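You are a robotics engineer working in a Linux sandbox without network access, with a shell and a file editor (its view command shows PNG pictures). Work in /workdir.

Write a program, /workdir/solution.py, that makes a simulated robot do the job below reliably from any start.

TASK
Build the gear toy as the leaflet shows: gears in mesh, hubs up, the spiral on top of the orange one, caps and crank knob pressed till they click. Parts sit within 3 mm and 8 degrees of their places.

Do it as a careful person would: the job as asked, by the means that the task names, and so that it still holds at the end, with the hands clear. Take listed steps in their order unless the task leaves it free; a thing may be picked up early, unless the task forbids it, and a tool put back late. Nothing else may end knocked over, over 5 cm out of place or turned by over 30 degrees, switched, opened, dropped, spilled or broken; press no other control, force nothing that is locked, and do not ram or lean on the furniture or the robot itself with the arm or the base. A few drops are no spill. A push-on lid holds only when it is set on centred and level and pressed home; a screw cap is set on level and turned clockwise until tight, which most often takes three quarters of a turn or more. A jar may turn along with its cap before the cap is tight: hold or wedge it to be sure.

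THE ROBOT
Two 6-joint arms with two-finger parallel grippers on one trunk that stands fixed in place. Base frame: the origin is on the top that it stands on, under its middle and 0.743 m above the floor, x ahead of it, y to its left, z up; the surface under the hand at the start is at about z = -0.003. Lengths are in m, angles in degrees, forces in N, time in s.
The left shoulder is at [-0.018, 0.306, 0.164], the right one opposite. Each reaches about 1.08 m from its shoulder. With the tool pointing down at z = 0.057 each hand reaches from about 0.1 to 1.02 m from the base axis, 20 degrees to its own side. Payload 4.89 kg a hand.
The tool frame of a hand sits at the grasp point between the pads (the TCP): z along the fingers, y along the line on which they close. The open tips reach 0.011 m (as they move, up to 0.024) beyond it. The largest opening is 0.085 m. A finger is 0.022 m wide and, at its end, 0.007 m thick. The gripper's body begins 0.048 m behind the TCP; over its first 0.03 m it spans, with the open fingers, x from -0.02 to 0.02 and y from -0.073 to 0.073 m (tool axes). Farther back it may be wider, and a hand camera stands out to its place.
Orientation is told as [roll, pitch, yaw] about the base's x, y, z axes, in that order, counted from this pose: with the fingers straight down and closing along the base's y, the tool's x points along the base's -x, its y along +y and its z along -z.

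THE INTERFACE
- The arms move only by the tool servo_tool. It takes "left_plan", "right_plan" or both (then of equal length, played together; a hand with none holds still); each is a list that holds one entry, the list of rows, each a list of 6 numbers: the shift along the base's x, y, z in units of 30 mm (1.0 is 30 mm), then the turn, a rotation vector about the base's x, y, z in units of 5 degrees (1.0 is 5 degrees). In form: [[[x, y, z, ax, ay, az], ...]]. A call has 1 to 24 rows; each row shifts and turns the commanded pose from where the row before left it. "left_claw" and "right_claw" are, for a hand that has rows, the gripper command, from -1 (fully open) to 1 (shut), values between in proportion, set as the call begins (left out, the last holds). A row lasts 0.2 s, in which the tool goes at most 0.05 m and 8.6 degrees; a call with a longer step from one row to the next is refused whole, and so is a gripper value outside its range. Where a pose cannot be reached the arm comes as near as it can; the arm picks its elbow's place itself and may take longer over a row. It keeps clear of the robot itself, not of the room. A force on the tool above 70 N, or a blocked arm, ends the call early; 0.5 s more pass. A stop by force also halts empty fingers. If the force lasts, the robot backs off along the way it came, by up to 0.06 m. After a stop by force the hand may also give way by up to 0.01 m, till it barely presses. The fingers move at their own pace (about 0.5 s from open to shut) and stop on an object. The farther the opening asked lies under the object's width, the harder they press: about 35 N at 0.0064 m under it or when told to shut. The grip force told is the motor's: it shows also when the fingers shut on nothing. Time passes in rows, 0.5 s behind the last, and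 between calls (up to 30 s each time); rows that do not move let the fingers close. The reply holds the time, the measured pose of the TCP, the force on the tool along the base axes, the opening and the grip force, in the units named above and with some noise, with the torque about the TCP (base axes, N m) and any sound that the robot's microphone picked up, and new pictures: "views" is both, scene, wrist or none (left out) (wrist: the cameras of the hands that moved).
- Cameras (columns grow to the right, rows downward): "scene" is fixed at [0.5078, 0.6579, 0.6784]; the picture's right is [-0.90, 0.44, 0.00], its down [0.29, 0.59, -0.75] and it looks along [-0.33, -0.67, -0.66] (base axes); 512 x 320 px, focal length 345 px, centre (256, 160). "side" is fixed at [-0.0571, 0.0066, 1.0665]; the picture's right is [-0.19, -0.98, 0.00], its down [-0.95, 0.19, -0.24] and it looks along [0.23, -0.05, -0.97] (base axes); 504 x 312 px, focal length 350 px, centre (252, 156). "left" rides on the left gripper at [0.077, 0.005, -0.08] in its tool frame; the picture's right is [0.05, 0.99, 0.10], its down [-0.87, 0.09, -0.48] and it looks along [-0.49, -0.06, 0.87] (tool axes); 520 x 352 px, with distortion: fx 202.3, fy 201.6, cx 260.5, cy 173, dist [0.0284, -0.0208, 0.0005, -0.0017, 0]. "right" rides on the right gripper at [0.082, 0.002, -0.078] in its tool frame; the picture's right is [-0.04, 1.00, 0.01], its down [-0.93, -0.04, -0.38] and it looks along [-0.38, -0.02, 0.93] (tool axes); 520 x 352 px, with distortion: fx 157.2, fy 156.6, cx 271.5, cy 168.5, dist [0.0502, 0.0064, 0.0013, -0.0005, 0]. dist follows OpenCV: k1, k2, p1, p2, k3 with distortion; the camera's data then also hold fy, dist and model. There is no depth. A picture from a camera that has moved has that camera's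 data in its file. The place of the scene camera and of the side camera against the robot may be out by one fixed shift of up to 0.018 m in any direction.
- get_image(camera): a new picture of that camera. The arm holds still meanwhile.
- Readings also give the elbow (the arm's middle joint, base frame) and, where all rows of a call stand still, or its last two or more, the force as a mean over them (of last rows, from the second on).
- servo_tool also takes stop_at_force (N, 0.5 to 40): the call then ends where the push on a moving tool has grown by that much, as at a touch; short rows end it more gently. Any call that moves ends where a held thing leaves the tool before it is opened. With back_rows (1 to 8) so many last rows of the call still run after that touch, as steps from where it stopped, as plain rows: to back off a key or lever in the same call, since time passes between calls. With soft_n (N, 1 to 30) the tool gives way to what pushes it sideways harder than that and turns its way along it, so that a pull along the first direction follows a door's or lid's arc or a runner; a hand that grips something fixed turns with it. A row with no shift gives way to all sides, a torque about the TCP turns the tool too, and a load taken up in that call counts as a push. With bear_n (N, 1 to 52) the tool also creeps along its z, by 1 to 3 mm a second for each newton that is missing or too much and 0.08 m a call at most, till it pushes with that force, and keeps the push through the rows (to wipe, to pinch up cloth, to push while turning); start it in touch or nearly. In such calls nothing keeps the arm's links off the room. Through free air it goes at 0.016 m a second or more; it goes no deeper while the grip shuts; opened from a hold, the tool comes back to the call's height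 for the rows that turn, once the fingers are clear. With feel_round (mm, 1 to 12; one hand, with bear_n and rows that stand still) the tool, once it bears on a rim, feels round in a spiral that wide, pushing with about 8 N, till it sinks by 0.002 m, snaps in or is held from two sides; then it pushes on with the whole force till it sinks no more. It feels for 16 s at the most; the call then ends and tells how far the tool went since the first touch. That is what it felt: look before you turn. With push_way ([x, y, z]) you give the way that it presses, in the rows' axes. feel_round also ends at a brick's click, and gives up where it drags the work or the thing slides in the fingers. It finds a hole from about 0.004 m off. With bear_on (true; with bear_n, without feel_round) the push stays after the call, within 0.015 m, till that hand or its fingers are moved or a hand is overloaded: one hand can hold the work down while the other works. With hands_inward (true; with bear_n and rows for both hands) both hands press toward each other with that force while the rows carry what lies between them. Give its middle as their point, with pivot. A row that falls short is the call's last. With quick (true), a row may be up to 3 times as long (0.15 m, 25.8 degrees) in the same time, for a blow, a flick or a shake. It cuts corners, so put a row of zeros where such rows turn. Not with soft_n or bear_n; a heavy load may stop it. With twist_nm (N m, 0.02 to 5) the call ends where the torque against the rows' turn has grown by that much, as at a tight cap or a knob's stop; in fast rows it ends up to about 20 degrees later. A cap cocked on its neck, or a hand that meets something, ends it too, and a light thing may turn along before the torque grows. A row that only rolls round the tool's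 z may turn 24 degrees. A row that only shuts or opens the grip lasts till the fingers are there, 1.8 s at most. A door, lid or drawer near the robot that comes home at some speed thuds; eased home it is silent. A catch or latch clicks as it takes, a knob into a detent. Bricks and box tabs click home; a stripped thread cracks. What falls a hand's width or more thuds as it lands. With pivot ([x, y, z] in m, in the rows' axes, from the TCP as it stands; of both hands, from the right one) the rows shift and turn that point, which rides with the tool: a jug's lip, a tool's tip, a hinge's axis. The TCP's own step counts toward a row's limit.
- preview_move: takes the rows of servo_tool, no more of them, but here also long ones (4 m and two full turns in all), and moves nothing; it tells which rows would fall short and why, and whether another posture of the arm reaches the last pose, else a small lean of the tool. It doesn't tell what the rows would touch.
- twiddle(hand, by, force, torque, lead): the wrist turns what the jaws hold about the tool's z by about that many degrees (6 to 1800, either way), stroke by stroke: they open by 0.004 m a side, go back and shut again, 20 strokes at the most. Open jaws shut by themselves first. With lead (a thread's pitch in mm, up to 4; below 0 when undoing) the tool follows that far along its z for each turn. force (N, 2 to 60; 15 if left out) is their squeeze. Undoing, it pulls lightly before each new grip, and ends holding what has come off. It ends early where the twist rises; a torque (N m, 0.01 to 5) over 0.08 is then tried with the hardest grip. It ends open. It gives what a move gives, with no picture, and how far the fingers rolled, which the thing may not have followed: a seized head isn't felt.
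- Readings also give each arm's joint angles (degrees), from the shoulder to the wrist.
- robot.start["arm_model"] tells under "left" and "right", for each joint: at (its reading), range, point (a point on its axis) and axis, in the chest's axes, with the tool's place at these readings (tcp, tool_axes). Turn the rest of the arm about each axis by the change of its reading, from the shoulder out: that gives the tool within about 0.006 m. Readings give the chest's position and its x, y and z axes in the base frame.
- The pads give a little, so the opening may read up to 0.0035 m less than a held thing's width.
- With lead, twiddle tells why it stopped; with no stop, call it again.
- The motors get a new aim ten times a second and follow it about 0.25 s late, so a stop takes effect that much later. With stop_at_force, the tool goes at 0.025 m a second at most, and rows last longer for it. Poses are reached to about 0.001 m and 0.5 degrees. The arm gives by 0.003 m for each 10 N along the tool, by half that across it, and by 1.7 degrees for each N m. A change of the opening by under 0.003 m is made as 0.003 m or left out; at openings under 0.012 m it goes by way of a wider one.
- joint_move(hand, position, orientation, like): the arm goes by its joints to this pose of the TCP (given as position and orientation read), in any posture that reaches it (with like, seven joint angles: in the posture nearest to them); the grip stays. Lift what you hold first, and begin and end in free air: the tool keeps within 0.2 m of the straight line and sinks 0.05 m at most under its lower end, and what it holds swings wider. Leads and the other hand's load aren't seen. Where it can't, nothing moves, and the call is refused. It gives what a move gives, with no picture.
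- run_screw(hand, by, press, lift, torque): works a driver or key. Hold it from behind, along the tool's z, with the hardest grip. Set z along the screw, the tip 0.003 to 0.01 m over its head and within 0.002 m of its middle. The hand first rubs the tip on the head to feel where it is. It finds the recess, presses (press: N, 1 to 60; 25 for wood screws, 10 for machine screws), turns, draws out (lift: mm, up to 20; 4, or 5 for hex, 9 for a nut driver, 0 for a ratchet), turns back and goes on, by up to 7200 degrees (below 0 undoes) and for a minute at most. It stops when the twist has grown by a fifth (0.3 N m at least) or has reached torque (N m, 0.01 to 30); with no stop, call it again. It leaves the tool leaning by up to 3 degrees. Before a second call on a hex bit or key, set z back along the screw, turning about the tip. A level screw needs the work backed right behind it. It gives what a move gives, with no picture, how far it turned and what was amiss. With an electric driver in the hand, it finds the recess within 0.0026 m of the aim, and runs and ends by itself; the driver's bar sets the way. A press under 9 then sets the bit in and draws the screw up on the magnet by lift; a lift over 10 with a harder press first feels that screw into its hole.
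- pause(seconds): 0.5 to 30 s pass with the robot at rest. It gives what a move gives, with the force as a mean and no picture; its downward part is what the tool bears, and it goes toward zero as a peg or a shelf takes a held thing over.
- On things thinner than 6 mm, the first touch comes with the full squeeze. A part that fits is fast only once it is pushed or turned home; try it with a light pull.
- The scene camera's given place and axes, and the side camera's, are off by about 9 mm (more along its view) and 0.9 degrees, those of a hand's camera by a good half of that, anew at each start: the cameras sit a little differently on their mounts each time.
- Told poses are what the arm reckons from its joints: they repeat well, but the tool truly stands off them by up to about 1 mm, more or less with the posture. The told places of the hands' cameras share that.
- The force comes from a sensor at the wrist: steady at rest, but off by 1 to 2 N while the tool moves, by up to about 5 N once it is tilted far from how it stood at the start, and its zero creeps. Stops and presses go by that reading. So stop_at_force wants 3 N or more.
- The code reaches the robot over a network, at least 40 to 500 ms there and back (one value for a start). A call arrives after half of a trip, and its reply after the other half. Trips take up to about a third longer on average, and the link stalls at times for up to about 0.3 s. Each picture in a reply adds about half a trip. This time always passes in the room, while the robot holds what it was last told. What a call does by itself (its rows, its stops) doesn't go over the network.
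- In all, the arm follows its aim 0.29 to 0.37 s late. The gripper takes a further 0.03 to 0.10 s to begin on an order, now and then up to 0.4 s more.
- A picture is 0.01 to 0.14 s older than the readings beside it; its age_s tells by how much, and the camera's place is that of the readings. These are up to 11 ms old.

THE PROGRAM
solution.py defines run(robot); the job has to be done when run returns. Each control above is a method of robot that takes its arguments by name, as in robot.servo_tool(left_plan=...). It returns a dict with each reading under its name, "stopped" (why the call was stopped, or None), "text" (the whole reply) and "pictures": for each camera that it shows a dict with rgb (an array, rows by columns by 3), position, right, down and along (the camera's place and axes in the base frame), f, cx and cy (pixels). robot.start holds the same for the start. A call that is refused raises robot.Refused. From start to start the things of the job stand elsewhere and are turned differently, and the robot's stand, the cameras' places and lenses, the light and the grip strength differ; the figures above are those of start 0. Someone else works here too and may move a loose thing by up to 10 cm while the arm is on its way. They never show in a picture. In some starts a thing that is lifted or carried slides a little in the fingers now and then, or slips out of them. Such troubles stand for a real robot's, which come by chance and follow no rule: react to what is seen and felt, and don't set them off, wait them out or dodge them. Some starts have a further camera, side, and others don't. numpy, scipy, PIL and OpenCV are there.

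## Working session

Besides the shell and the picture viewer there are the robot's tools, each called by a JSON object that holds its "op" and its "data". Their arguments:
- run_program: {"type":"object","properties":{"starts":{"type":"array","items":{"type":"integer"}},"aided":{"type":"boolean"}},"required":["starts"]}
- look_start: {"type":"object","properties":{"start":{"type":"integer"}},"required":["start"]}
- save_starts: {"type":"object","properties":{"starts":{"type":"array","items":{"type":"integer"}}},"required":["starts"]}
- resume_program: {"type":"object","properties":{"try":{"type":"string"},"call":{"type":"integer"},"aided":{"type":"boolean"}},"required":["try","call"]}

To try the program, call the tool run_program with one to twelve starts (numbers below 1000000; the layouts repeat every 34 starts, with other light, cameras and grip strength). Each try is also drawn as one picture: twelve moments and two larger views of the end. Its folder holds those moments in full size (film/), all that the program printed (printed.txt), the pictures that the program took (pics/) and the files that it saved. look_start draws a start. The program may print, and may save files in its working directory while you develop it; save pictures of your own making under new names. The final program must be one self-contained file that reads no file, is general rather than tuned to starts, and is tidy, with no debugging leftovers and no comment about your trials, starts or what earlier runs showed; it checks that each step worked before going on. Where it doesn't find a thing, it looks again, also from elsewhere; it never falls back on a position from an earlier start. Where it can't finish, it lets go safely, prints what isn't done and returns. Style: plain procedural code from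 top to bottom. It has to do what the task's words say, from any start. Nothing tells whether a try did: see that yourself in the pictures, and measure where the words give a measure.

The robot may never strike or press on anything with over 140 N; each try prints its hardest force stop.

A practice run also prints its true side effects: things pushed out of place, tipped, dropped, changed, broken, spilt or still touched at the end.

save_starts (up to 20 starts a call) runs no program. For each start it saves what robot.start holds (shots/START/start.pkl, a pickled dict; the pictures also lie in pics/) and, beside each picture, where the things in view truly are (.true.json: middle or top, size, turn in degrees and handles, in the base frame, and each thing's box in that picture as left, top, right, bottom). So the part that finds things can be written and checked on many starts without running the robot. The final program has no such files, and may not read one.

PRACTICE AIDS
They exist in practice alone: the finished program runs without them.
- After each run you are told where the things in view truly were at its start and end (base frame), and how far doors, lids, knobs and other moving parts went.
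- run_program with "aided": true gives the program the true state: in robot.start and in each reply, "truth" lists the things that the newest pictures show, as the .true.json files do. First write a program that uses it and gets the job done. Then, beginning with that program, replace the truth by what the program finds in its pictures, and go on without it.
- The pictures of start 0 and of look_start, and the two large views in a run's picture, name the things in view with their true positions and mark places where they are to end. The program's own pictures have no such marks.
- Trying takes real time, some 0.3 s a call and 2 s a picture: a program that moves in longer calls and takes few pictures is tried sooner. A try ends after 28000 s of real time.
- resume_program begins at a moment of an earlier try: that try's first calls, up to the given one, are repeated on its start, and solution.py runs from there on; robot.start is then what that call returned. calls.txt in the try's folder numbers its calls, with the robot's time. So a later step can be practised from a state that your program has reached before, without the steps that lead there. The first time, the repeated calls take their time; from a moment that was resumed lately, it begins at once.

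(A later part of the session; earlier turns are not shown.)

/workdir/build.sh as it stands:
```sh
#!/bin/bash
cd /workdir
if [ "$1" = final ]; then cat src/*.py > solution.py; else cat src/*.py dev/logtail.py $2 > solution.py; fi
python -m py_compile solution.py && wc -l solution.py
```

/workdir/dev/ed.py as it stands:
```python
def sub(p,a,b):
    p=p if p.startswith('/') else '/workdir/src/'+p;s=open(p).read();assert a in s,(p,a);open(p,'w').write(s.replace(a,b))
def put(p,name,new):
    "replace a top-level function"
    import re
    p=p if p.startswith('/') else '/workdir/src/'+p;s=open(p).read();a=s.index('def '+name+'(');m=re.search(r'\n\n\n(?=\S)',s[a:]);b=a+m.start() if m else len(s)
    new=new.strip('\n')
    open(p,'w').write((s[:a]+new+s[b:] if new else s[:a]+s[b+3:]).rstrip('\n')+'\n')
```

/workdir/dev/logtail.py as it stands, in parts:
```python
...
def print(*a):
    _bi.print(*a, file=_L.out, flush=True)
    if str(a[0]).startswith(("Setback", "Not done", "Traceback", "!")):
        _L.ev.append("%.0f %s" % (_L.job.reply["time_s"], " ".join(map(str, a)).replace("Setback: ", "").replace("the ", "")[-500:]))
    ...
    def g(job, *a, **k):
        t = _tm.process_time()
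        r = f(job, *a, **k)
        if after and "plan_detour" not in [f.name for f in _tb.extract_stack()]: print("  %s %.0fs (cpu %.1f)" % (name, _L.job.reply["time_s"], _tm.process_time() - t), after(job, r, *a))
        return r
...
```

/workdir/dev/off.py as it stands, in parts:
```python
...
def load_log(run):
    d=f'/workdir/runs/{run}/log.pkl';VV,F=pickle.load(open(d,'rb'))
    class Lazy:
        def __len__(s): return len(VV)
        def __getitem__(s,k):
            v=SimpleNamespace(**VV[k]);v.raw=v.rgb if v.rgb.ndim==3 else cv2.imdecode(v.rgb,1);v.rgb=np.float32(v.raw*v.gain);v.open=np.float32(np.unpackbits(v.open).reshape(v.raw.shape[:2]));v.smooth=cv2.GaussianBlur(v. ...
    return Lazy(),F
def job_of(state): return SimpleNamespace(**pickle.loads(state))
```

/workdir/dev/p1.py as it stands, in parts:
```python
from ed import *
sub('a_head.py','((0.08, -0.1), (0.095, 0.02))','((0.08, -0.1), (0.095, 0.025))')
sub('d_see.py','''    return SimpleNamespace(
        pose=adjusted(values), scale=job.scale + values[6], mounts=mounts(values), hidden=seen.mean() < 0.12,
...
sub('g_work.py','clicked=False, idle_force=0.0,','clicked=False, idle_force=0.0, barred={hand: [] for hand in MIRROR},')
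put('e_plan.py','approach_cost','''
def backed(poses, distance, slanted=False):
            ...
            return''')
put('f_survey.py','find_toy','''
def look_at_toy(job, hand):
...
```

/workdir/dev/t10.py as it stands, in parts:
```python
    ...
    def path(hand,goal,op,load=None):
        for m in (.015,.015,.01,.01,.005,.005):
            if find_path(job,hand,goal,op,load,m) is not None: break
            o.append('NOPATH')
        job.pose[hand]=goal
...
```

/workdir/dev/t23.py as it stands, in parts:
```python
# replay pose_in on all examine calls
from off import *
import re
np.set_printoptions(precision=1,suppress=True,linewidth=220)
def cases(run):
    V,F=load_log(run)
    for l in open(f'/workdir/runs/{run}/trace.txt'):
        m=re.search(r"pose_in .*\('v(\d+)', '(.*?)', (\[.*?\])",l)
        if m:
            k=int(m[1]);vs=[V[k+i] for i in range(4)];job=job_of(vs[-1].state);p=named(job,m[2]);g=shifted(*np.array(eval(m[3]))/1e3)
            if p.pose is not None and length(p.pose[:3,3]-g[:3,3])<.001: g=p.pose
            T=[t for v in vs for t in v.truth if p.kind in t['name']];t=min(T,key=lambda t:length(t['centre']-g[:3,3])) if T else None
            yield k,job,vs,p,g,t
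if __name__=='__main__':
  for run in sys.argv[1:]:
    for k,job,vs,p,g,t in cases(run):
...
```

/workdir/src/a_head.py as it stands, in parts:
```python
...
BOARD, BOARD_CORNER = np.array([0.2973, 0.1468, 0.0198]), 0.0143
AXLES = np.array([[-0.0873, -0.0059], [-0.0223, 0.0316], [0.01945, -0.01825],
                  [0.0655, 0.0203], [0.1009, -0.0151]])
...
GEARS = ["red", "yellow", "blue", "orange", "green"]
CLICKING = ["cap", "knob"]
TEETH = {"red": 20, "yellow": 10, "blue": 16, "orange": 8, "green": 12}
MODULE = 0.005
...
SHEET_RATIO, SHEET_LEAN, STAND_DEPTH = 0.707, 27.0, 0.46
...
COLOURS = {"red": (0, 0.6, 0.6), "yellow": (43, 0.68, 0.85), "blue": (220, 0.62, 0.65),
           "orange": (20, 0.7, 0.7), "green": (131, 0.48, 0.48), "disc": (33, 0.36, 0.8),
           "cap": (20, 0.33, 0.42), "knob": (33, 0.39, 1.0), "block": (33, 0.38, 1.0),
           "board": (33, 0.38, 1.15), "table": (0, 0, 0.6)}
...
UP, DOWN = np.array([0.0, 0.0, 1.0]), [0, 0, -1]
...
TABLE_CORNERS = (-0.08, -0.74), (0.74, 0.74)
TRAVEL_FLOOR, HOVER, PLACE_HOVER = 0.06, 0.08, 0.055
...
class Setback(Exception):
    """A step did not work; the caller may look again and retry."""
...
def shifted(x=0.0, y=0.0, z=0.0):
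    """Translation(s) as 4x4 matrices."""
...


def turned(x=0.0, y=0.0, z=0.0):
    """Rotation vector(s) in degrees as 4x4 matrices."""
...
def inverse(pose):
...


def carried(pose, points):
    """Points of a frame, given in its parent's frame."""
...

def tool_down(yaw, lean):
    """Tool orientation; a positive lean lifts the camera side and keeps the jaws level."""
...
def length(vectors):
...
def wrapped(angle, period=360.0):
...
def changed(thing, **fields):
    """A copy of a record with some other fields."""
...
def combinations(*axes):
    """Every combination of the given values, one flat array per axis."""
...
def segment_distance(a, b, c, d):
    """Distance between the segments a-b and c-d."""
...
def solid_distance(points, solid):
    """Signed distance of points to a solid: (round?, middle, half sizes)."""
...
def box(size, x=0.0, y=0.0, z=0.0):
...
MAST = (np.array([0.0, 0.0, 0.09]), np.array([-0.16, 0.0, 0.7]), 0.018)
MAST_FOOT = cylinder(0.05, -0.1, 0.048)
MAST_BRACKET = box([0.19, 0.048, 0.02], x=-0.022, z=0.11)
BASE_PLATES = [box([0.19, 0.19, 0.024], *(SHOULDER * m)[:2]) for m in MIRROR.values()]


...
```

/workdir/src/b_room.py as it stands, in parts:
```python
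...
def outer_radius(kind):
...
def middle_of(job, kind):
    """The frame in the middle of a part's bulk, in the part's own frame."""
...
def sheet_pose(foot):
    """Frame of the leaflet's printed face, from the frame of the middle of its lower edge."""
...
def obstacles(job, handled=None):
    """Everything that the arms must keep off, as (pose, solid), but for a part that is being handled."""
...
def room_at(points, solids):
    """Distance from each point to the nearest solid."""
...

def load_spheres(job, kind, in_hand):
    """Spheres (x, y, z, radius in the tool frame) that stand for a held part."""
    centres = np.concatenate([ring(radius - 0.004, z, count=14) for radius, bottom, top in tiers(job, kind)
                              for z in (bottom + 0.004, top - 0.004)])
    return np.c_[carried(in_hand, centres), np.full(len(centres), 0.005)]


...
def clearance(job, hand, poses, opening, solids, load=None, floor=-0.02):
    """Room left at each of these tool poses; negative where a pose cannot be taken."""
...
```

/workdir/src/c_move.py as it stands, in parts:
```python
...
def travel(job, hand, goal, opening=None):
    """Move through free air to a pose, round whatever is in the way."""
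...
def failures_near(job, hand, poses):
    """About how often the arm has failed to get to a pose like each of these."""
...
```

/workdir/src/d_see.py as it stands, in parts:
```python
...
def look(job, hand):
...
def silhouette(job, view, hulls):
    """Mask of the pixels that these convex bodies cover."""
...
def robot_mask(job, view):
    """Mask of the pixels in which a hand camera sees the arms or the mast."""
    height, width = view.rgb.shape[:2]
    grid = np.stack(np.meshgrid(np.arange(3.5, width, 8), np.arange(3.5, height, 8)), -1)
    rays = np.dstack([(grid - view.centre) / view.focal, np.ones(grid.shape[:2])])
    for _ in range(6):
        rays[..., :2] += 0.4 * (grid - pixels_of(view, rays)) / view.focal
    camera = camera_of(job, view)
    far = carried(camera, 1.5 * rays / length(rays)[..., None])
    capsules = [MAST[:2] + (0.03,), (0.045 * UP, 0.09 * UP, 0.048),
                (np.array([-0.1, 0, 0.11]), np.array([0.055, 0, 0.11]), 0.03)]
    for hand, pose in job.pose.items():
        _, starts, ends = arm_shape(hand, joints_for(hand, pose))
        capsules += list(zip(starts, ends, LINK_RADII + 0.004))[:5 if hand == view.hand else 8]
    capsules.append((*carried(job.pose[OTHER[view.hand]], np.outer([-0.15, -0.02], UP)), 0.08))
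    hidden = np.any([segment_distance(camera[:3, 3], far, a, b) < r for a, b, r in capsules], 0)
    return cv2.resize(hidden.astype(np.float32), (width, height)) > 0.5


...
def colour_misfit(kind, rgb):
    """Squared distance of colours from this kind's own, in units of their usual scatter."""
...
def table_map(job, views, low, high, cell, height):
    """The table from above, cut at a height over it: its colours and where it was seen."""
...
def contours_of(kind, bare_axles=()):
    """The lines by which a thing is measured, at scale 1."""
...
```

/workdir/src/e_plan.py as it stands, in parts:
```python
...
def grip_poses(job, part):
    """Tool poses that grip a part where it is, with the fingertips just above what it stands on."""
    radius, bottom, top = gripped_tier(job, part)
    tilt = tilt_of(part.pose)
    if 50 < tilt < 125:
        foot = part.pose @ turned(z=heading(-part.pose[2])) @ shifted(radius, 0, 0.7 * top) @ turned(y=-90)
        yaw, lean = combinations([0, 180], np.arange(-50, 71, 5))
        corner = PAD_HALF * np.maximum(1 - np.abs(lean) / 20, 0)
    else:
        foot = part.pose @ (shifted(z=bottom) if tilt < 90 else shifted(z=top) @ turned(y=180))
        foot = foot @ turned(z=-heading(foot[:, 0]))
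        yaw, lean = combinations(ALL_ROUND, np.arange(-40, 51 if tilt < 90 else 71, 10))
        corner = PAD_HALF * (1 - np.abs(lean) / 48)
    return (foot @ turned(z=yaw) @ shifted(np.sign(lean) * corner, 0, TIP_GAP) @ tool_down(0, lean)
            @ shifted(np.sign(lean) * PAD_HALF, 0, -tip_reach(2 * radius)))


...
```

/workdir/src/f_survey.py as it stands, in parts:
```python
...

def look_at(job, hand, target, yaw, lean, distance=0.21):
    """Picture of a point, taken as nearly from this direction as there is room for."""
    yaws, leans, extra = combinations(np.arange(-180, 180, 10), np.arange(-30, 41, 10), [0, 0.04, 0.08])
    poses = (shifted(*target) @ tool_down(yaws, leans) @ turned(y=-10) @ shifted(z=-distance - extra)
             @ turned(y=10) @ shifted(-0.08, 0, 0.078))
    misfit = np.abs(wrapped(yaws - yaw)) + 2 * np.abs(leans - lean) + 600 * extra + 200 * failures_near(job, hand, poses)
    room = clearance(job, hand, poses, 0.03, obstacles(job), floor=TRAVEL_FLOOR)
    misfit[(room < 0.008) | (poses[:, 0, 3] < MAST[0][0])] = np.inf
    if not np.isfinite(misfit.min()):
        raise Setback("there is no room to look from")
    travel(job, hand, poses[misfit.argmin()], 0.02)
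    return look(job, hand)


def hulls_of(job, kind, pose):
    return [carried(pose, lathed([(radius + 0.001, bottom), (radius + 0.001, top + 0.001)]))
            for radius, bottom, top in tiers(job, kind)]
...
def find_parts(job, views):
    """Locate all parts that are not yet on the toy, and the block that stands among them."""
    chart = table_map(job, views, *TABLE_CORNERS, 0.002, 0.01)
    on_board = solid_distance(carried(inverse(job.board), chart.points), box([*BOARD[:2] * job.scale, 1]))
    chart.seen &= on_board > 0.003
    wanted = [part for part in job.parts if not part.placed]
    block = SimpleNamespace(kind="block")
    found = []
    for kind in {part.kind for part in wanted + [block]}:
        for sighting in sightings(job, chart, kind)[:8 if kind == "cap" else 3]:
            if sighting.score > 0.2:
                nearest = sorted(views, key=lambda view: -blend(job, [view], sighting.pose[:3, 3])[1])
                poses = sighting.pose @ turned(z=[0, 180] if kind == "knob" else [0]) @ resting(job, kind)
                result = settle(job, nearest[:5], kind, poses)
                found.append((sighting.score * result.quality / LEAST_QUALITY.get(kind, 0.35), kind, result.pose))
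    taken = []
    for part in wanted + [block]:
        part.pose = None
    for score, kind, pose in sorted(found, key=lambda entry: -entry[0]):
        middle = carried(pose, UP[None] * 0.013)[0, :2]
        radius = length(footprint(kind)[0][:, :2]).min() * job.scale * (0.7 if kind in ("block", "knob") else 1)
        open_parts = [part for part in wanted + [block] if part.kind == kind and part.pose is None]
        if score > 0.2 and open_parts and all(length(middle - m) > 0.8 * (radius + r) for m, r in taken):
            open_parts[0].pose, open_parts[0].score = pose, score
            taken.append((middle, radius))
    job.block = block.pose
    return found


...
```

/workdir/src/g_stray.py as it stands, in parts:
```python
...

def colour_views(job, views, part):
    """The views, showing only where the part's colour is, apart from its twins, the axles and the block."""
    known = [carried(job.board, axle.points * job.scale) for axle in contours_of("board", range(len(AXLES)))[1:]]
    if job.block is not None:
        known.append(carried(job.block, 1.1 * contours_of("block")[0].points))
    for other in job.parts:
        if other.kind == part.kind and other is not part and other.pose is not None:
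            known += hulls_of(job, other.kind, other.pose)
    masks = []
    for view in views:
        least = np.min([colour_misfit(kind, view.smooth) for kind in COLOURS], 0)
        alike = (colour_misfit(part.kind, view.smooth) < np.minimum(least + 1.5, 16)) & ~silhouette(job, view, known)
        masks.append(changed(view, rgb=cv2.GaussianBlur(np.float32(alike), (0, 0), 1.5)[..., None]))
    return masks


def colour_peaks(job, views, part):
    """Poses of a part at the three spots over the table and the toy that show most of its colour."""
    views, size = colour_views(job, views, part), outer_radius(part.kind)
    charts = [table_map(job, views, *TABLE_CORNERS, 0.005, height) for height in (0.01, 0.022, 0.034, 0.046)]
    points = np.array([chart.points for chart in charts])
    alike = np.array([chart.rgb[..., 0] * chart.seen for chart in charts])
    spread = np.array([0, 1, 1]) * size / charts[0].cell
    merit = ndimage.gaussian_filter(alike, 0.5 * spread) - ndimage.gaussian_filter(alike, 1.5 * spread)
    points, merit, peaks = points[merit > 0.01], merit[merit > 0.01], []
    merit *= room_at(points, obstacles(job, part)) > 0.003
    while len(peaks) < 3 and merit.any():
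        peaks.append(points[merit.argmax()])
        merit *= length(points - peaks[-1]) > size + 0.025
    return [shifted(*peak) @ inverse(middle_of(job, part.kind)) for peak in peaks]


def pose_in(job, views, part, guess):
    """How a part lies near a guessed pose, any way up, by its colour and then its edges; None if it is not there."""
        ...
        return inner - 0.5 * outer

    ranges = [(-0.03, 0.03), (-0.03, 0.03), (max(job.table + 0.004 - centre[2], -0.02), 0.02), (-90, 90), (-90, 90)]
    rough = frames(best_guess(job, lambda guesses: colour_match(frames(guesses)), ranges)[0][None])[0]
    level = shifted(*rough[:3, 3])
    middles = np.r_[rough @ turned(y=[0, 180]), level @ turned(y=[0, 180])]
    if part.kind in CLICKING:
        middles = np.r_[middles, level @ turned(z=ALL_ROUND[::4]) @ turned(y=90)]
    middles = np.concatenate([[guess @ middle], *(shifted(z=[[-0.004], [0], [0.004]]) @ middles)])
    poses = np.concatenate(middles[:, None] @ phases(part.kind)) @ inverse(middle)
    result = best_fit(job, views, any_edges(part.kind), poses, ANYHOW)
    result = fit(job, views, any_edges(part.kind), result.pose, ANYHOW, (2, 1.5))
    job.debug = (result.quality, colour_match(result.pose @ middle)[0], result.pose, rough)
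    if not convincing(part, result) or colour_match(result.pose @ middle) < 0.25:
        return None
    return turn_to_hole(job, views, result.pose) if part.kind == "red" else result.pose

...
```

View /workdir/dev/a.png

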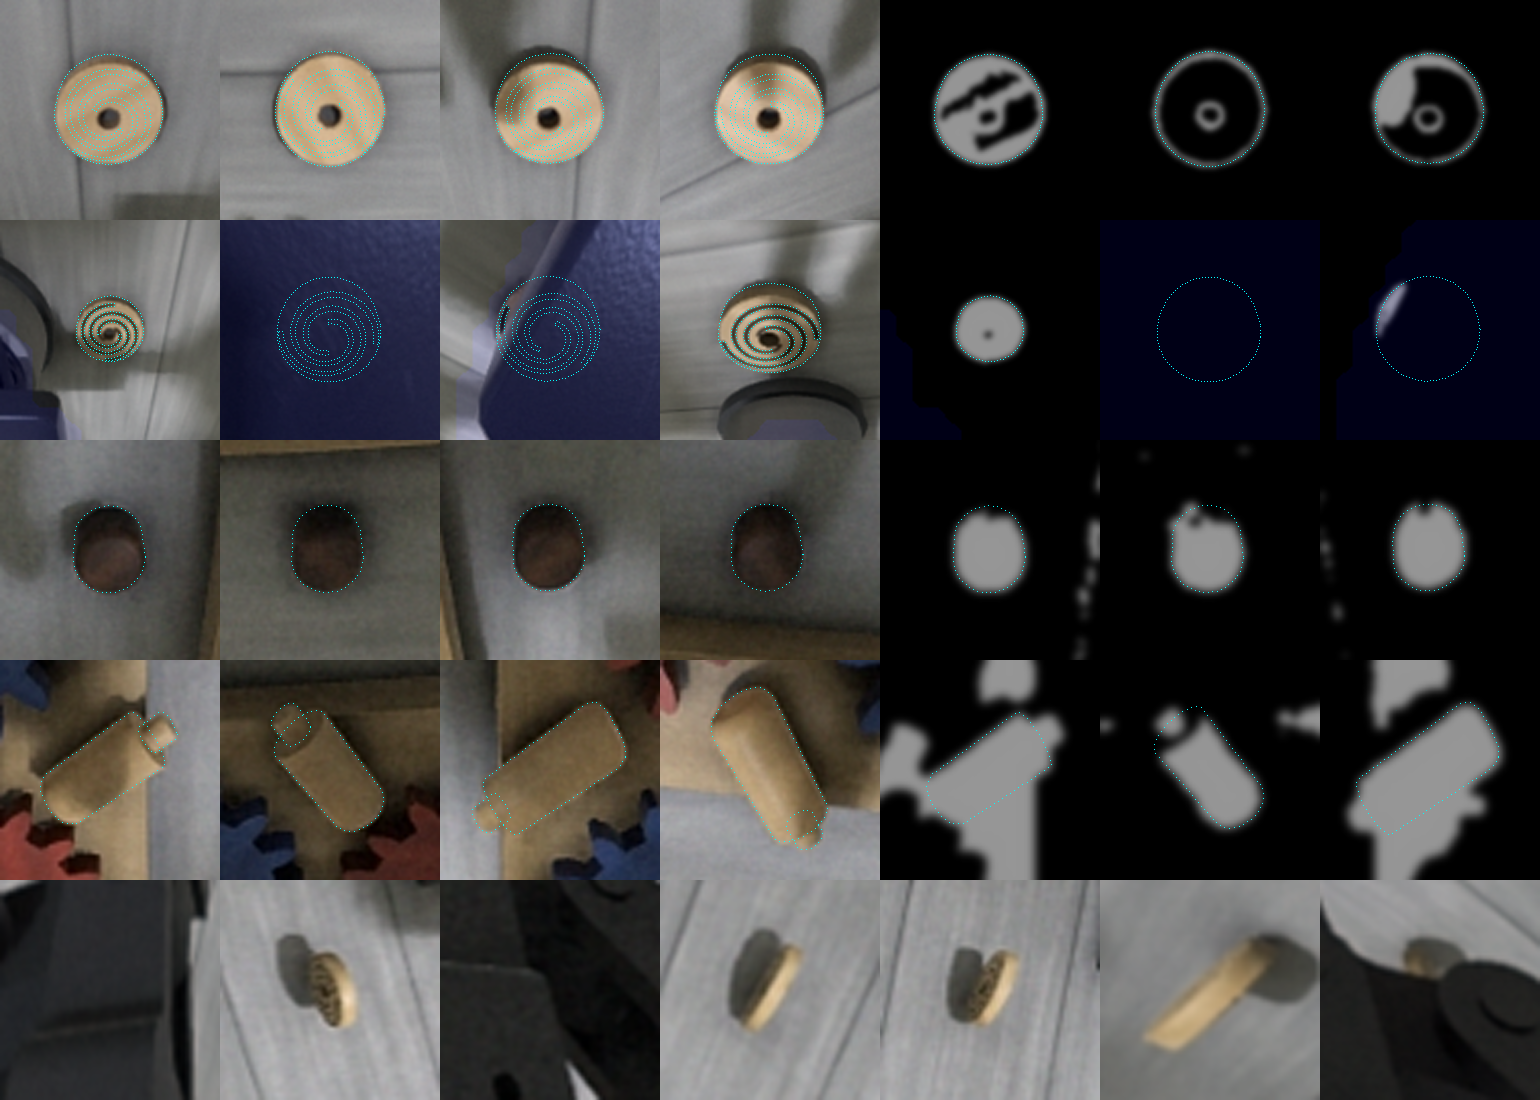

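```bash
cd /workdir/dev; cat > /tmp/e4.py <<'E'
import sys; sys.path.insert(0,'/workdir/dev')
from ed import *
G='g_stray.py'
put(G,'colour_views','''
def colour_views(job, views, part):
    """The views, showing only where the part's colour is, apart from known things of a like colour."""
    kin = WOODEN if part.kind in WOODEN else [part.kind]
    known = [carried(job.board, axle.points * job.scale) for axle in contours_of("board", range(len(AXLES)))[1:]]
    sheet = np.stack(combinations(np.linspace(-0.5, 0.5, 9), [0, SHEET_RATIO], [0]), -1) * job.leaflet.width
    known += [carried(sheet_pose(job.leaflet.pose), sheet[k:k + 4]) for k in range(0, 16, 2)]
    if job.block is not None:
        known.append(carried(job.block, 1.1 * contours_of("block")[0].points))
    for other in job.parts:
        if other.kind in kin and other is not part and other.pose is not None:
            known += hulls_of(job, other.kind, other.pose)
    masks = []
    for view in views:
        own, least = (np.min([colour_misfit(kind, view.smooth) for kind in kinds], 0) for kinds in (kin, COLOURS))
        alike = (own < np.minimum(least + 1.5, 16)) & ~silhouette(job, view, known)
        masks.append(changed(view, rgb=cv2.GaussianBlur(np.float32(alike), (0, 0), 1.5)[..., None]))
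    return masks
''')
sub(G,'''    merit *= room_at(points, obstacles(job, part)) > 0.003
''','''    merit *= room_at(points, obstacles(job, part)) > 0.003
    if part.kind in WOODEN:
        merit[beside_board(job, points) < 0.02] *= 0.15
''')
sub(G,'len(peaks) < 3','len(peaks) < 4')
sub(G,'the three spots','the few spots')
sub(G,'[[guess @ middle], *','[guess @ middle @ turned(y=[0, 180]), *')
sub('a_head.py','CLICKING = ["cap", "knob"]\n','CLICKING, WOODEN = ["cap", "knob"], ["disc", "knob", "block", "board"]\n')
sub('f_survey.py','''    on_board = solid_distance(carried(inverse(job.board), chart.points), box([*BOARD[:2] * job.scale, 1]))
    chart.seen &= on_board > 0.003
''','''    chart.seen &= beside_board(job, chart.points) > 0.003
''')
sub('b_room.py','def load_spheres(','''def beside_board(job, points):
    """How far points lie outside the board's outline, at whatever height."""
    return room_at(points, [(job.board, box([*BOARD[:2] * job.scale, 1]))])


def load_spheres(''')
sub('e_plan.py','shifted(radius, 0, 0.7 * top)','shifted(min(radius, 0.01), 0, 0.7 * top)')
sub('a_head.py','''MAST_BRACKET = box([0.19, 0.048, 0.02], x=-0.022, z=0.11)
''','''MAST_BRACKET = box([0.19, 0.048, 0.02], x=-0.022, z=0.11)
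BRACKET_ENDS = np.array([[-0.1, 0, 0.11], [0.055, 0, 0.11]])
''')
sub('d_see.py','''(0.045 * UP, 0.09 * UP, 0.048),
                (np.array([-0.1, 0, 0.11]), np.array([0.055, 0, 0.11]), 0.03)]''','''(0.045 * UP, 0.09 * UP, 0.048), (*BRACKET_ENDS, 0.03)]''')
put('f_survey.py','look_at','''
def look_at(job, hand, target, yaw, lean, distance=0.21):
    """Picture of a point, taken as nearly from this direction as there is room for."""
    yaws, leans, extra = combinations(np.arange(-180, 180, 10), np.arange(-30, 41, 10), [0, 0.04, 0.08])
    eyes = shifted(*target) @ tool_down(yaws, leans) @ turned(y=-10) @ shifted(z=-distance - extra) @ turned(y=10)
    poses = eyes @ shifted(-0.08, 0, 0.078)
    hidden = segment_distance(eyes[:, :3, 3], target, *BRACKET_ENDS) < 0.03
    misfit = (np.abs(wrapped(yaws - yaw)) + 2 * np.abs(leans - lean) + 600 * extra
              + 200 * (hidden + failures_near(job, hand, poses)))
    room = clearance(job, hand, poses, 0.03, obstacles(job), floor=TRAVEL_FLOOR)
    misfit[(room < 0.008) | (poses[:, 0, 3] < MAST[0][0])] = np.inf
    if not np.isfinite(misfit.min()):
        raise Setback("there is no room to look from")
    travel(job, hand, poses[misfit.argmin()], 0.02)
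    return look(job, hand)
''')
E
python /tmp/e4.py; cat > t25.py <<'E'
# replay colour_peaks after each survey that is followed by an examine
from off import *
np.set_printoptions(precision=0,suppress=True,linewidth=220)
for run in sys.argv[1:]:
    V,F=load_log(run);who=[V[k].who for k in range(len(V))]
    for k in range(1,len(V)):
        if 'recover' in who[k] and 'look_at_toy' in who[k-1]:
            j=k-1
            while 'look_at_toy' in who[j] or 'look_round' in who[j]: j-=1
            vs=[V[i] for i in range(max(j+1,k-22),k)];job=job_of(V[k].state);p=next(p for p in job.parts if not p.done);t=time.time()
            T={tuple(t['centre']) for v in vs[::-1] for t in v.truth if p.kind in t['name']}
            P=colour_peaks(job,vs,p)
            print(run,k,p.name,[('%.0f'%(1e3*min([length(c-(g@middle_of(job,p.kind))[:3,3]) for c in T]+[9])),(g[:3,3]*1e3).round().tolist()) for g in P],round(time.time()-t),flush=True)
E
python t25.py 027_start22 027_start38 027_start3 & python t23.py 027_start22 | head -8 | cut -c13- > o1.txt; wait; cat o1.txt
```

```text
027_start22 64 green [('9000', [235.0, 315.0, 3.0]), ('9000', [250.0, 270.0, 39.0]), ('9000', [510.0, 25.0, 39.0]), ('9000', [275.0, 340.0, 39.0])] 1
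027_start22 96 disc [('7', [295.0, -295.0, 3.0]), ('383', [55.0, -595.0, 39.0]), ('274', [500.0, -120.0, 27.0]), ('57', [295.0, -260.0, 39.0])] 1
027_start22 132 disc [('7', [295.0, -295.0, 3.0]), ('57', [300.0, -260.0, 39.0]), ('354', [105.0, -595.0, 39.0]), ('389', [500.0, 30.0, 27.0])] 1
027_start22 168 disc [('6', [295.0, -300.0, 3.0]), ('274', [500.0, -120.0, 27.0]), ('405', [15.0, -590.0, 39.0]), ('54', [300.0, -265.0, 39.0])] 1
027_start22 204 disc [('6', [295.0, -300.0, 3.0]), ('400', [-40.0, -80.0, 15.0]), ('54', [300.0, -265.0, 39.0]), ('389', [500.0, 30.0, 27.0])] 1
027_start38 64 green [('4', [470.0, 275.0, -4.0]), ('59', [445.0, 235.0, 32.0]), ('249', [515.0, 35.0, 32.0]), ('58', [445.0, 315.0, 32.0])] 1
027_start38 96 disc [('1', [235.0, -285.0, 9.0]), ('741', [-80.0, 385.0, 33.0]), ('345', [500.0, -65.0, 33.0]), ('480', [520.0, 100.0, 33.0])] 1
027_start38 128 disc [('1', [235.0, -285.0, 9.0]), ('323', [45.0, -545.0, 33.0]), ('480', [520.0, 100.0, 33.0]), ('566', [-80.0, 185.0, -3.0])] 1
027_start38 160 disc [('1', [235.0, -285.0, 9.0]), ('741', [-80.0, 385.0, 33.0]), ('345', [500.0, -65.0, 33.0]), ('480', [520.0, 100.0, 33.0])] 1
027_start38 192 disc [('1', [235.0, -285.0, 9.0]), ('539', [515.0, 175.0, 33.0]), ('435', [505.0, 55.0, 33.0]), ('484', [520.0, 105.0, 33.0])] 1
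027_start3 44 red [('3', [105.0, 270.0, -4.0]), ('82', [160.0, 225.0, 32.0]), ('84', [170.0, 305.0, 32.0]), ('472', [510.0, 35.0, 32.0])] 1
027_start3 90 green [('4', [345.0, -340.0, -4.0]), ('57', [320.0, -300.0, 32.0]), ('463', [515.0, 90.0, 32.0]), ('344', [510.0, -40.0, 32.0])] 1
027_start3 122 disc [('7', [100.0, 0.0, -4.0]), ('69', [145.0, 25.0, 32.0]), ('547', [-80.0, 515.0, 32.0]), ('194', [-80.0, 80.0, -4.0])] 1
027_start3 161 cap of blue [('3', [330.0, 305.0, -7.0]), ('41', [315.0, 155.0, 17.0]), ('40', [360.0, 185.0, 17.0]), ('390', [-60.0, 315.0, 29.0])] 1
027_start3 197 cap of orange [('4', [345.0, -255.0, -7.0]), ('40', [340.0, -245.0, 29.0]), ('192', [515.0, 250.0, 17.0]), ('422', [655.0, -540.0, 29.0])] 1
027_start3 250 knob [('408', [-45.0, 430.0, -16.0]), ('508', [85.0, 635.0, 20.0]), ('266', [510.0, 245.0, -4.0]), ('264', [515.0, 220.0, 20.0])] 2
64 green OK   q0.57 c0.86 tilt 180 z 10 None
68 green OK   q0.56 c0.86 tilt 0 z 9 ('true', 0, 'err', array([-0.6, -0.2, -1.1]), 'guess off 16')
96 disc OK   q0.72 c0.96 tilt 180 z 3 ('true', 180, 'err', array([-0.3, -0.4, -1. ]), 'guess off 5')
100 disc none q0.13 c0.63 tilt 164 z 21 ('true', 180, 'err', array([ 56.1, 374.8,  16.8]), 'guess off 378')
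104 disc none q0.30 c0.01 tilt 116 z 29 ('true', 180, 'err', array([-209.9, -313.7,   24.9]), 'guess off 382')
108 disc none q0.15 c0.33 tilt 138 z 57 ('true', 180, 'err', array([224.6, 318.7,  53. ]), 'guess off 389')
112 disc none q0.15 c0.58 tilt 170 z 20 ('true', 180, 'err', array([-45.4, 385. ,  15. ]), 'guess off 362')
132 disc OK   q0.74 c0.96 tilt 179 z 4 ('true', 180, 'err', array([-0.4, -0.3, -0.8]), 'guess off 5')Traceback (most recent call last):
  File "/workdir/dev/t23.py", line 18, in <module>
    print(run,k,p.kind,'OK  ' if r is not None else 'none','q%.2f c%.2f'%job.debug[:2],'tilt %.0f z %.0f'%(tilt_of(P),(c[2]-job.table)*1e3),t and ('true',t['tilt'],'err',(c-t['centre'])*1e3,'guess off %.0f'%(length(g[:3,3]-t['centre'])*1e3)),flush=True)
    ~~~~~^^^^^^^^^^^^^^^^^^^^^^^^^^^^^^^^^^^^^^^^^^^^^^^^^^^^^^^^^^^^^^^^^^^^^^^^^^^^^^^^^^^^^^^^^^^^^^^^^^^^^^^^^^^^^^^^^^^^^^^^^^^^^^^^^^^^^^^^^^^^^^^^^^^^^^^^^^^^^^^^^^^^^^^^^^^^^^^^^^^^^^^^^^^^^^^^^^^^^^^^^^^^^^^^^^^^^^^^^^^^^^^^^^^^^^^^^^^^^^^^^^^^
BrokenPipeError: [Errno 32] Broken pipe
Exception ignored on flushing sys.stdout:
BrokenPipeError: [Errno 32] Broken pipe
```

```bash
cd /workdir/dev; cat > /tmp/e5.py <<'E'
import sys; sys.path.insert(0,'/workdir/dev')
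from ed import *
G='g_stray.py'
put(G,'colour_peaks','''
def colour_peaks(job, views, part):
    """Poses of a part at the few spots on and off the toy that show most of its colour."""
    views, size = colour_views(job, views, part), outer_radius(part.kind)
    charts = [table_map(job, views, *TABLE_CORNERS, 0.005, height) for height in (0.01, 0.022, 0.034, 0.046)]
    alike = np.array([chart.rgb[..., 0] * chart.seen for chart in charts])
    spread = np.array([0, 1, 1]) * size / charts[0].cell
    merit = ndimage.gaussian_filter(alike, 0.5 * spread) - ndimage.gaussian_filter(alike, 1.5 * spread)
    points, merit = np.array([chart.points for chart in charts])[merit > 0], merit[merit > 0]
    merit *= room_at(points, obstacles(job, part)) > 0.003
    on_toy, peaks = beside_board(job, points) < 0.02, []
    for zone in (on_toy, ~on_toy, on_toy, ~on_toy, on_toy):
        best = (merit * zone).argmax()
        peaks.append((merit[best], shifted(*points[best]) @ inverse(middle_of(job, part.kind))))
        merit *= length(points[:, :2] - points[best, :2]) > size + 0.025
    return [pose for _, pose in sorted(peaks, key=lambda peak: -peak[0])]
'''.replace('on_toy','over'))
sub('f_survey.py','[0, 0.04, 0.08])','[0, 0.04, 0.08, 0.18])')
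E
python /tmp/e5.py; python t25.py 027_start3; cd ..; sed -i 's/^_PLAN = .*/_PLAN = {"disc": "flip", "cap of green": "toy", "cap of orange": "flip", "blue": "toy"}/' dev/x_stray.py; ./build.sh dev dev/x_stray.py
```

```text
027_start3 44 red [('8', [110.0, 270.0, -4.0]), ('93', [175.0, 225.0, 32.0]), ('77', [85.0, 195.0, -4.0]), ('77', [85.0, 195.0, -4.0]), ('77', [85.0, 195.0, -4.0])] 2
027_start3 90 green [('18', [340.0, -325.0, 8.0]), ('463', [515.0, 90.0, 32.0]), ('49', [330.0, -385.0, -4.0]), ('49', [330.0, -385.0, -4.0]), ('49', [330.0, -385.0, -4.0])] 1
027_start3 122 disc [('7', [100.0, 0.0, -4.0]), ('266', [360.0, 10.0, 20.0]), ('373', [375.0, 245.0, 20.0]), ('239', [270.0, 160.0, 20.0]), ('69', [145.0, 25.0, 32.0])] 1
027_start3 161 cap of blue [('3', [330.0, 305.0, -7.0]), ('41', [315.0, 155.0, 17.0]), ('40', [360.0, 185.0, 17.0]), ('390', [-60.0, 315.0, 29.0]), ('52', [350.0, 250.0, 17.0])] 1
027_start3 197 cap of orange [('4', [345.0, -255.0, -7.0]), ('192', [515.0, 250.0, 17.0]), ('49', [345.0, 250.0, 17.0]), ('40', [320.0, 165.0, 17.0]), ('47', [300.0, 255.0, 17.0])] 1
027_start3 250 knob [('408', [-45.0, 430.0, -16.0]), ('508', [85.0, 635.0, 20.0]), ('82', [265.0, 240.0, 8.0]), ('134', [345.0, 260.0, 8.0]), ('73', [260.0, 85.0, 8.0])] 2
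2010 solution.py
```

{"op": "run_program", "data": {"starts": [22,38,41], "aided": true}}

```text
start 22: the program ran to its end; ended at 1945 s after 1061 calls; force stops 0; side effects: none; picture: runs/028_start22/film.png
truly, at the start (base frame, m): gear board middle [0.301, -0.001, 0.026], turned 95.0 degrees; red gear middle [0.105, 0.186, 0.008], turned 62.0 degrees; yellow gear middle [0.101, -0.105, 0.008], turned -50.0 degrees; blue gear middle [0.379, -0.245, 0.008], turned -101.0 degrees; orange gear middle [0.422, 0.365, 0.008], turned -154.0 degrees; green gear middle [0.304, 0.298, 0.008], turned -153.0 degrees; spiral disc middle [0.194, -0.243, 0.002], turned -89.0 degrees; axle cap middle [0.142, 0.018, 0.005], turned 44.0 degrees; axle cap middle [0.381, 0.261, 0.005], turned -101.0 degrees; axle cap middle [0.41, -0.024, 0.005], turned -142.0 degrees; axle cap middle [0.268, 0.191, 0.005], turned 150.0 degrees; axle cap middle [0.42, 0.032, 0.005], turned 133.0 degrees; crank knob middle [0.295, -0.202, 0.006], turned 121.0 degrees; gear toy leaflet middle [0.594, 0.045, 0.132], turned -89.0 degrees
truly, at the end (base frame, m): gear board middle [0.303, 0.0, 0.026], turned 95.0 degrees; red gear middle [0.315, -0.082, 0.027], turned 95.0 degrees; yellow gear middle [0.275, -0.024, 0.027], turned 23.0 degrees; blue gear middle [0.319, 0.02, 0.027], turned -43.0 degrees; orange gear middle [0.279, 0.06, 0.027], turned 152.0 degrees; green gear middle [0.31, 0.097, 0.027], turned -124.0 degrees; spiral disc middle [0.279, 0.06, 0.041], turned 96.0 degrees; axle cap middle [0.278, 0.06, 0.053], turned 70.0 degrees; axle cap middle [0.309, 0.097, 0.045], turned -105.0 degrees; axle cap middle [0.315, -0.083, 0.045], turned -121.0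 degrees; axle cap middle [0.319, 0.019, 0.045], turned 128.0 degrees; axle cap middle [0.274, -0.024, 0.045], turned 112.0 degrees; crank knob middle [0.312, -0.051, 0.039], turned 144.0 degrees
225 ! slip 3.0s after grip in ['install', 'fetch', 'pick'] [ 378. -245.   91.]; 225 blue slipped out of fingers; 404 ! off orange [ 1. -0. -2.] 0 0; 498 SABOTAGE flip disc; 679 disc does not lie right way up; 1001 SABOTAGE flip cap of orange; 1193 cap of orange does not lie right way up; righted; 1408 ! slip 3.7s after grip in ['fetch', 'fetch', 'pick'] [303. 311. 106.]; 1408 cap of orange slipped out of fingers; righted; 1666 SABOTAGE toy cap of green; righted END 1945s cpu 289 views 276

start 38: the program ran to its end; ended at 2110 s after 1101 calls; force stops 0; side effects: none; picture: runs/028_start38/film.png
truly, at the start (base frame, m): gear board middle [0.328, 0.034, 0.018], turned -93.0 degrees; red gear middle [0.287, 0.413, 0.0], turned 54.0 degrees; yellow gear middle [0.233, -0.243, 0.0], turned -2.0 degrees; blue gear middle [0.476, -0.253, 0.0], turned -137.0 degrees; orange gear middle [0.261, 0.252, 0.0], turned -22.0 degrees; green gear middle [0.43, 0.389, 0.0], turned 69.0 degrees; spiral disc middle [0.181, -0.331, -0.005], turned -88.0 degrees; axle cap middle [0.449, 0.154, -0.002], turned -111.0 degrees; axle cap middle [0.302, 0.314, -0.002], turned 50.0 degrees; axle cap middle [0.434, 0.25, -0.002], turned 59.0 degrees; axle cap middle [0.21, -0.092, -0.002], turned 31.0 degrees; axle cap middle [0.202, 0.13, -0.002], turned -90.0 degrees; crank knob middle [0.34, -0.271, -0.001], turned 109.0 degrees; gear toy leaflet middle [0.609, 0.048, 0.134], turned -89.0 degrees
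truly, at the end (base frame, m): gear board middle [0.329, 0.034, 0.018], turned -93.0 degrees; red gear middle [0.328, 0.117, 0.019], turned -93.0 degrees; yellow gear middle [0.36, 0.053, 0.019], turned -21.0 degrees; blue gear middle [0.311, 0.017, 0.019], turned -119.0 degrees; orange gear middle [0.345, -0.029, 0.019], turned 56.0 degrees; green gear middle [0.31, -0.06, 0.019], turned -72.0 degrees; spiral disc middle [0.346, -0.028, 0.033], turned -95.0 degrees; axle cap middle [0.328, 0.116, 0.037], turned -123.0 degrees; axle cap middle [0.31, -0.06, 0.037], turned -10.0 degrees; axle cap middle [0.311, 0.017, 0.037], turned 28.0 degrees; axle cap middle [0.345, -0.029, 0.045], turned 114.0 degrees; axle cap middle [0.36, 0.053, 0.037], turned -87.0 degrees; crank knob middle [0.327, 0.086, 0.031], turned -131.0 degrees
157 ! slid red [2. 1. 1.] 0; 242 ! slip 3.6s after grip in ['install', 'fetch', 'pick'] [ 474. -252.  106.]; 242 blue slipped out of fingers; 425 ! slid orange [-1. -1. -2.] 0; 425 ! off orange [-1.  1. -2.] 0 0; 428 ! off orange [-2.  1. -3.] 0 0; 483 ! off green [-0. -1. -2.] 0 0; 537 SABOTAGE flip disc; 652 ! off disc [ 10.  23. -51.] 179 119; righted; 926 SABOTAGE flip cap of orange; 1128 cap of orange does not lie right way up; 1300 fingers met something on way to cap of orange; 1508 cap of orange does not lie right way up; righted; 1751 ! slid cap [ 1. -1. -4.] 7; 1751 ! off cap [ 1. -1. -3.] 0 7; 1756 ! off cap [ 2. -1. -2.] 0 7; press cap of orange; 1811 SABOTAGE toy cap of green; righted; press knob END 2110s cpu 294 views 278

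start 41: the program ran to its end; ended at 1293 s after 593 calls; force stops 0; side effects: none; picture: runs/028_start41/film.png
truly, at the start (base frame, m): gear board middle [0.319, 0.011, 0.02], turned -88.0 degrees; red gear middle [0.429, 0.351, 0.002], turned -177.0 degrees; yellow gear middle [0.434, -0.014, 0.002], turned -11.0 degrees; blue gear middle [0.088, 0.227, 0.002], turned -88.0 degrees; orange gear middle [0.44, -0.152, 0.002], turned 2.0 degrees; green gear middle [0.245, -0.264, 0.002], turned -155.0 degrees; spiral disc middle [0.352, -0.349, -0.003], turned -86.0 degrees; axle cap middle [0.284, 0.317, 0.0], turned -11.0 degrees; axle cap middle [0.157, 0.037, 0.0], turned -67.0 degrees; axle cap middle [0.192, 0.199, 0.0], turned 78.0 degrees; axle cap middle [0.114, -0.121, 0.0], turned -22.0 degrees; axle cap middle [0.184, 0.368, 0.0], turned 177.0 degrees; crank knob middle [0.434, 0.13, 0.0], turned 71.0 degrees; gear toy leaflet middle [0.6, 0.047, 0.133], turned -86.0 degrees
truly, at the end (base frame, m): gear board middle [0.319, 0.01, 0.02], turned -88.0 degrees; red gear middle [0.311, 0.092, 0.021], turned -88.0 degrees; yellow gear middle [0.348, 0.032, 0.021], turned -52.0 degrees; blue gear middle [0.303, -0.008, 0.021], turned 179.0 degrees; orange gear middle [0.34, -0.05, 0.021], turned 105.0 degrees; green gear middle [0.308, -0.084, 0.021], turned 142.0 degrees; spiral disc middle [0.35, -0.298, -0.003], turned -155.0 degrees; axle cap middle [0.284, 0.317, 0.0], turned -11.0 degrees; axle cap middle [0.157, 0.037, 0.0], turned -67.0 degrees; axle cap middle [0.192, 0.199, 0.0], turned 78.0 degrees; axle cap middle [0.114, -0.121, 0.0], turned -22.0 degrees; axle cap middle [0.184, 0.368, 0.0], turned 177.0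 degrees; crank knob middle [0.434, 0.13, 0.0], turned 71.0 degrees
265 SABOTAGE toy blue; righted; 674 SABOTAGE flip disc; 830 a move was stopped: stopped in row 15 (right hand): arm was blocked (arm near robot's body); commanded pose is now measured one; 982 a move was stopped: stopped in row 15 (right hand): arm was blocked (arm near robot's body); commanded pose is now measured one; 1139 a move was stopped: stopped in row 14 (right hand): arm was blocked (arm near robot's body); commanded pose is now measured one; 1284 a move was stopped: stopped in row 15 (right hand): arm was blocked (arm near robot's body); commanded pose is now measured one; 1293 Not done: disc, cap of red, cap of yellow, cap of blue, cap of orange, cap of green, knob END 1293s cpu 198 views 160
```

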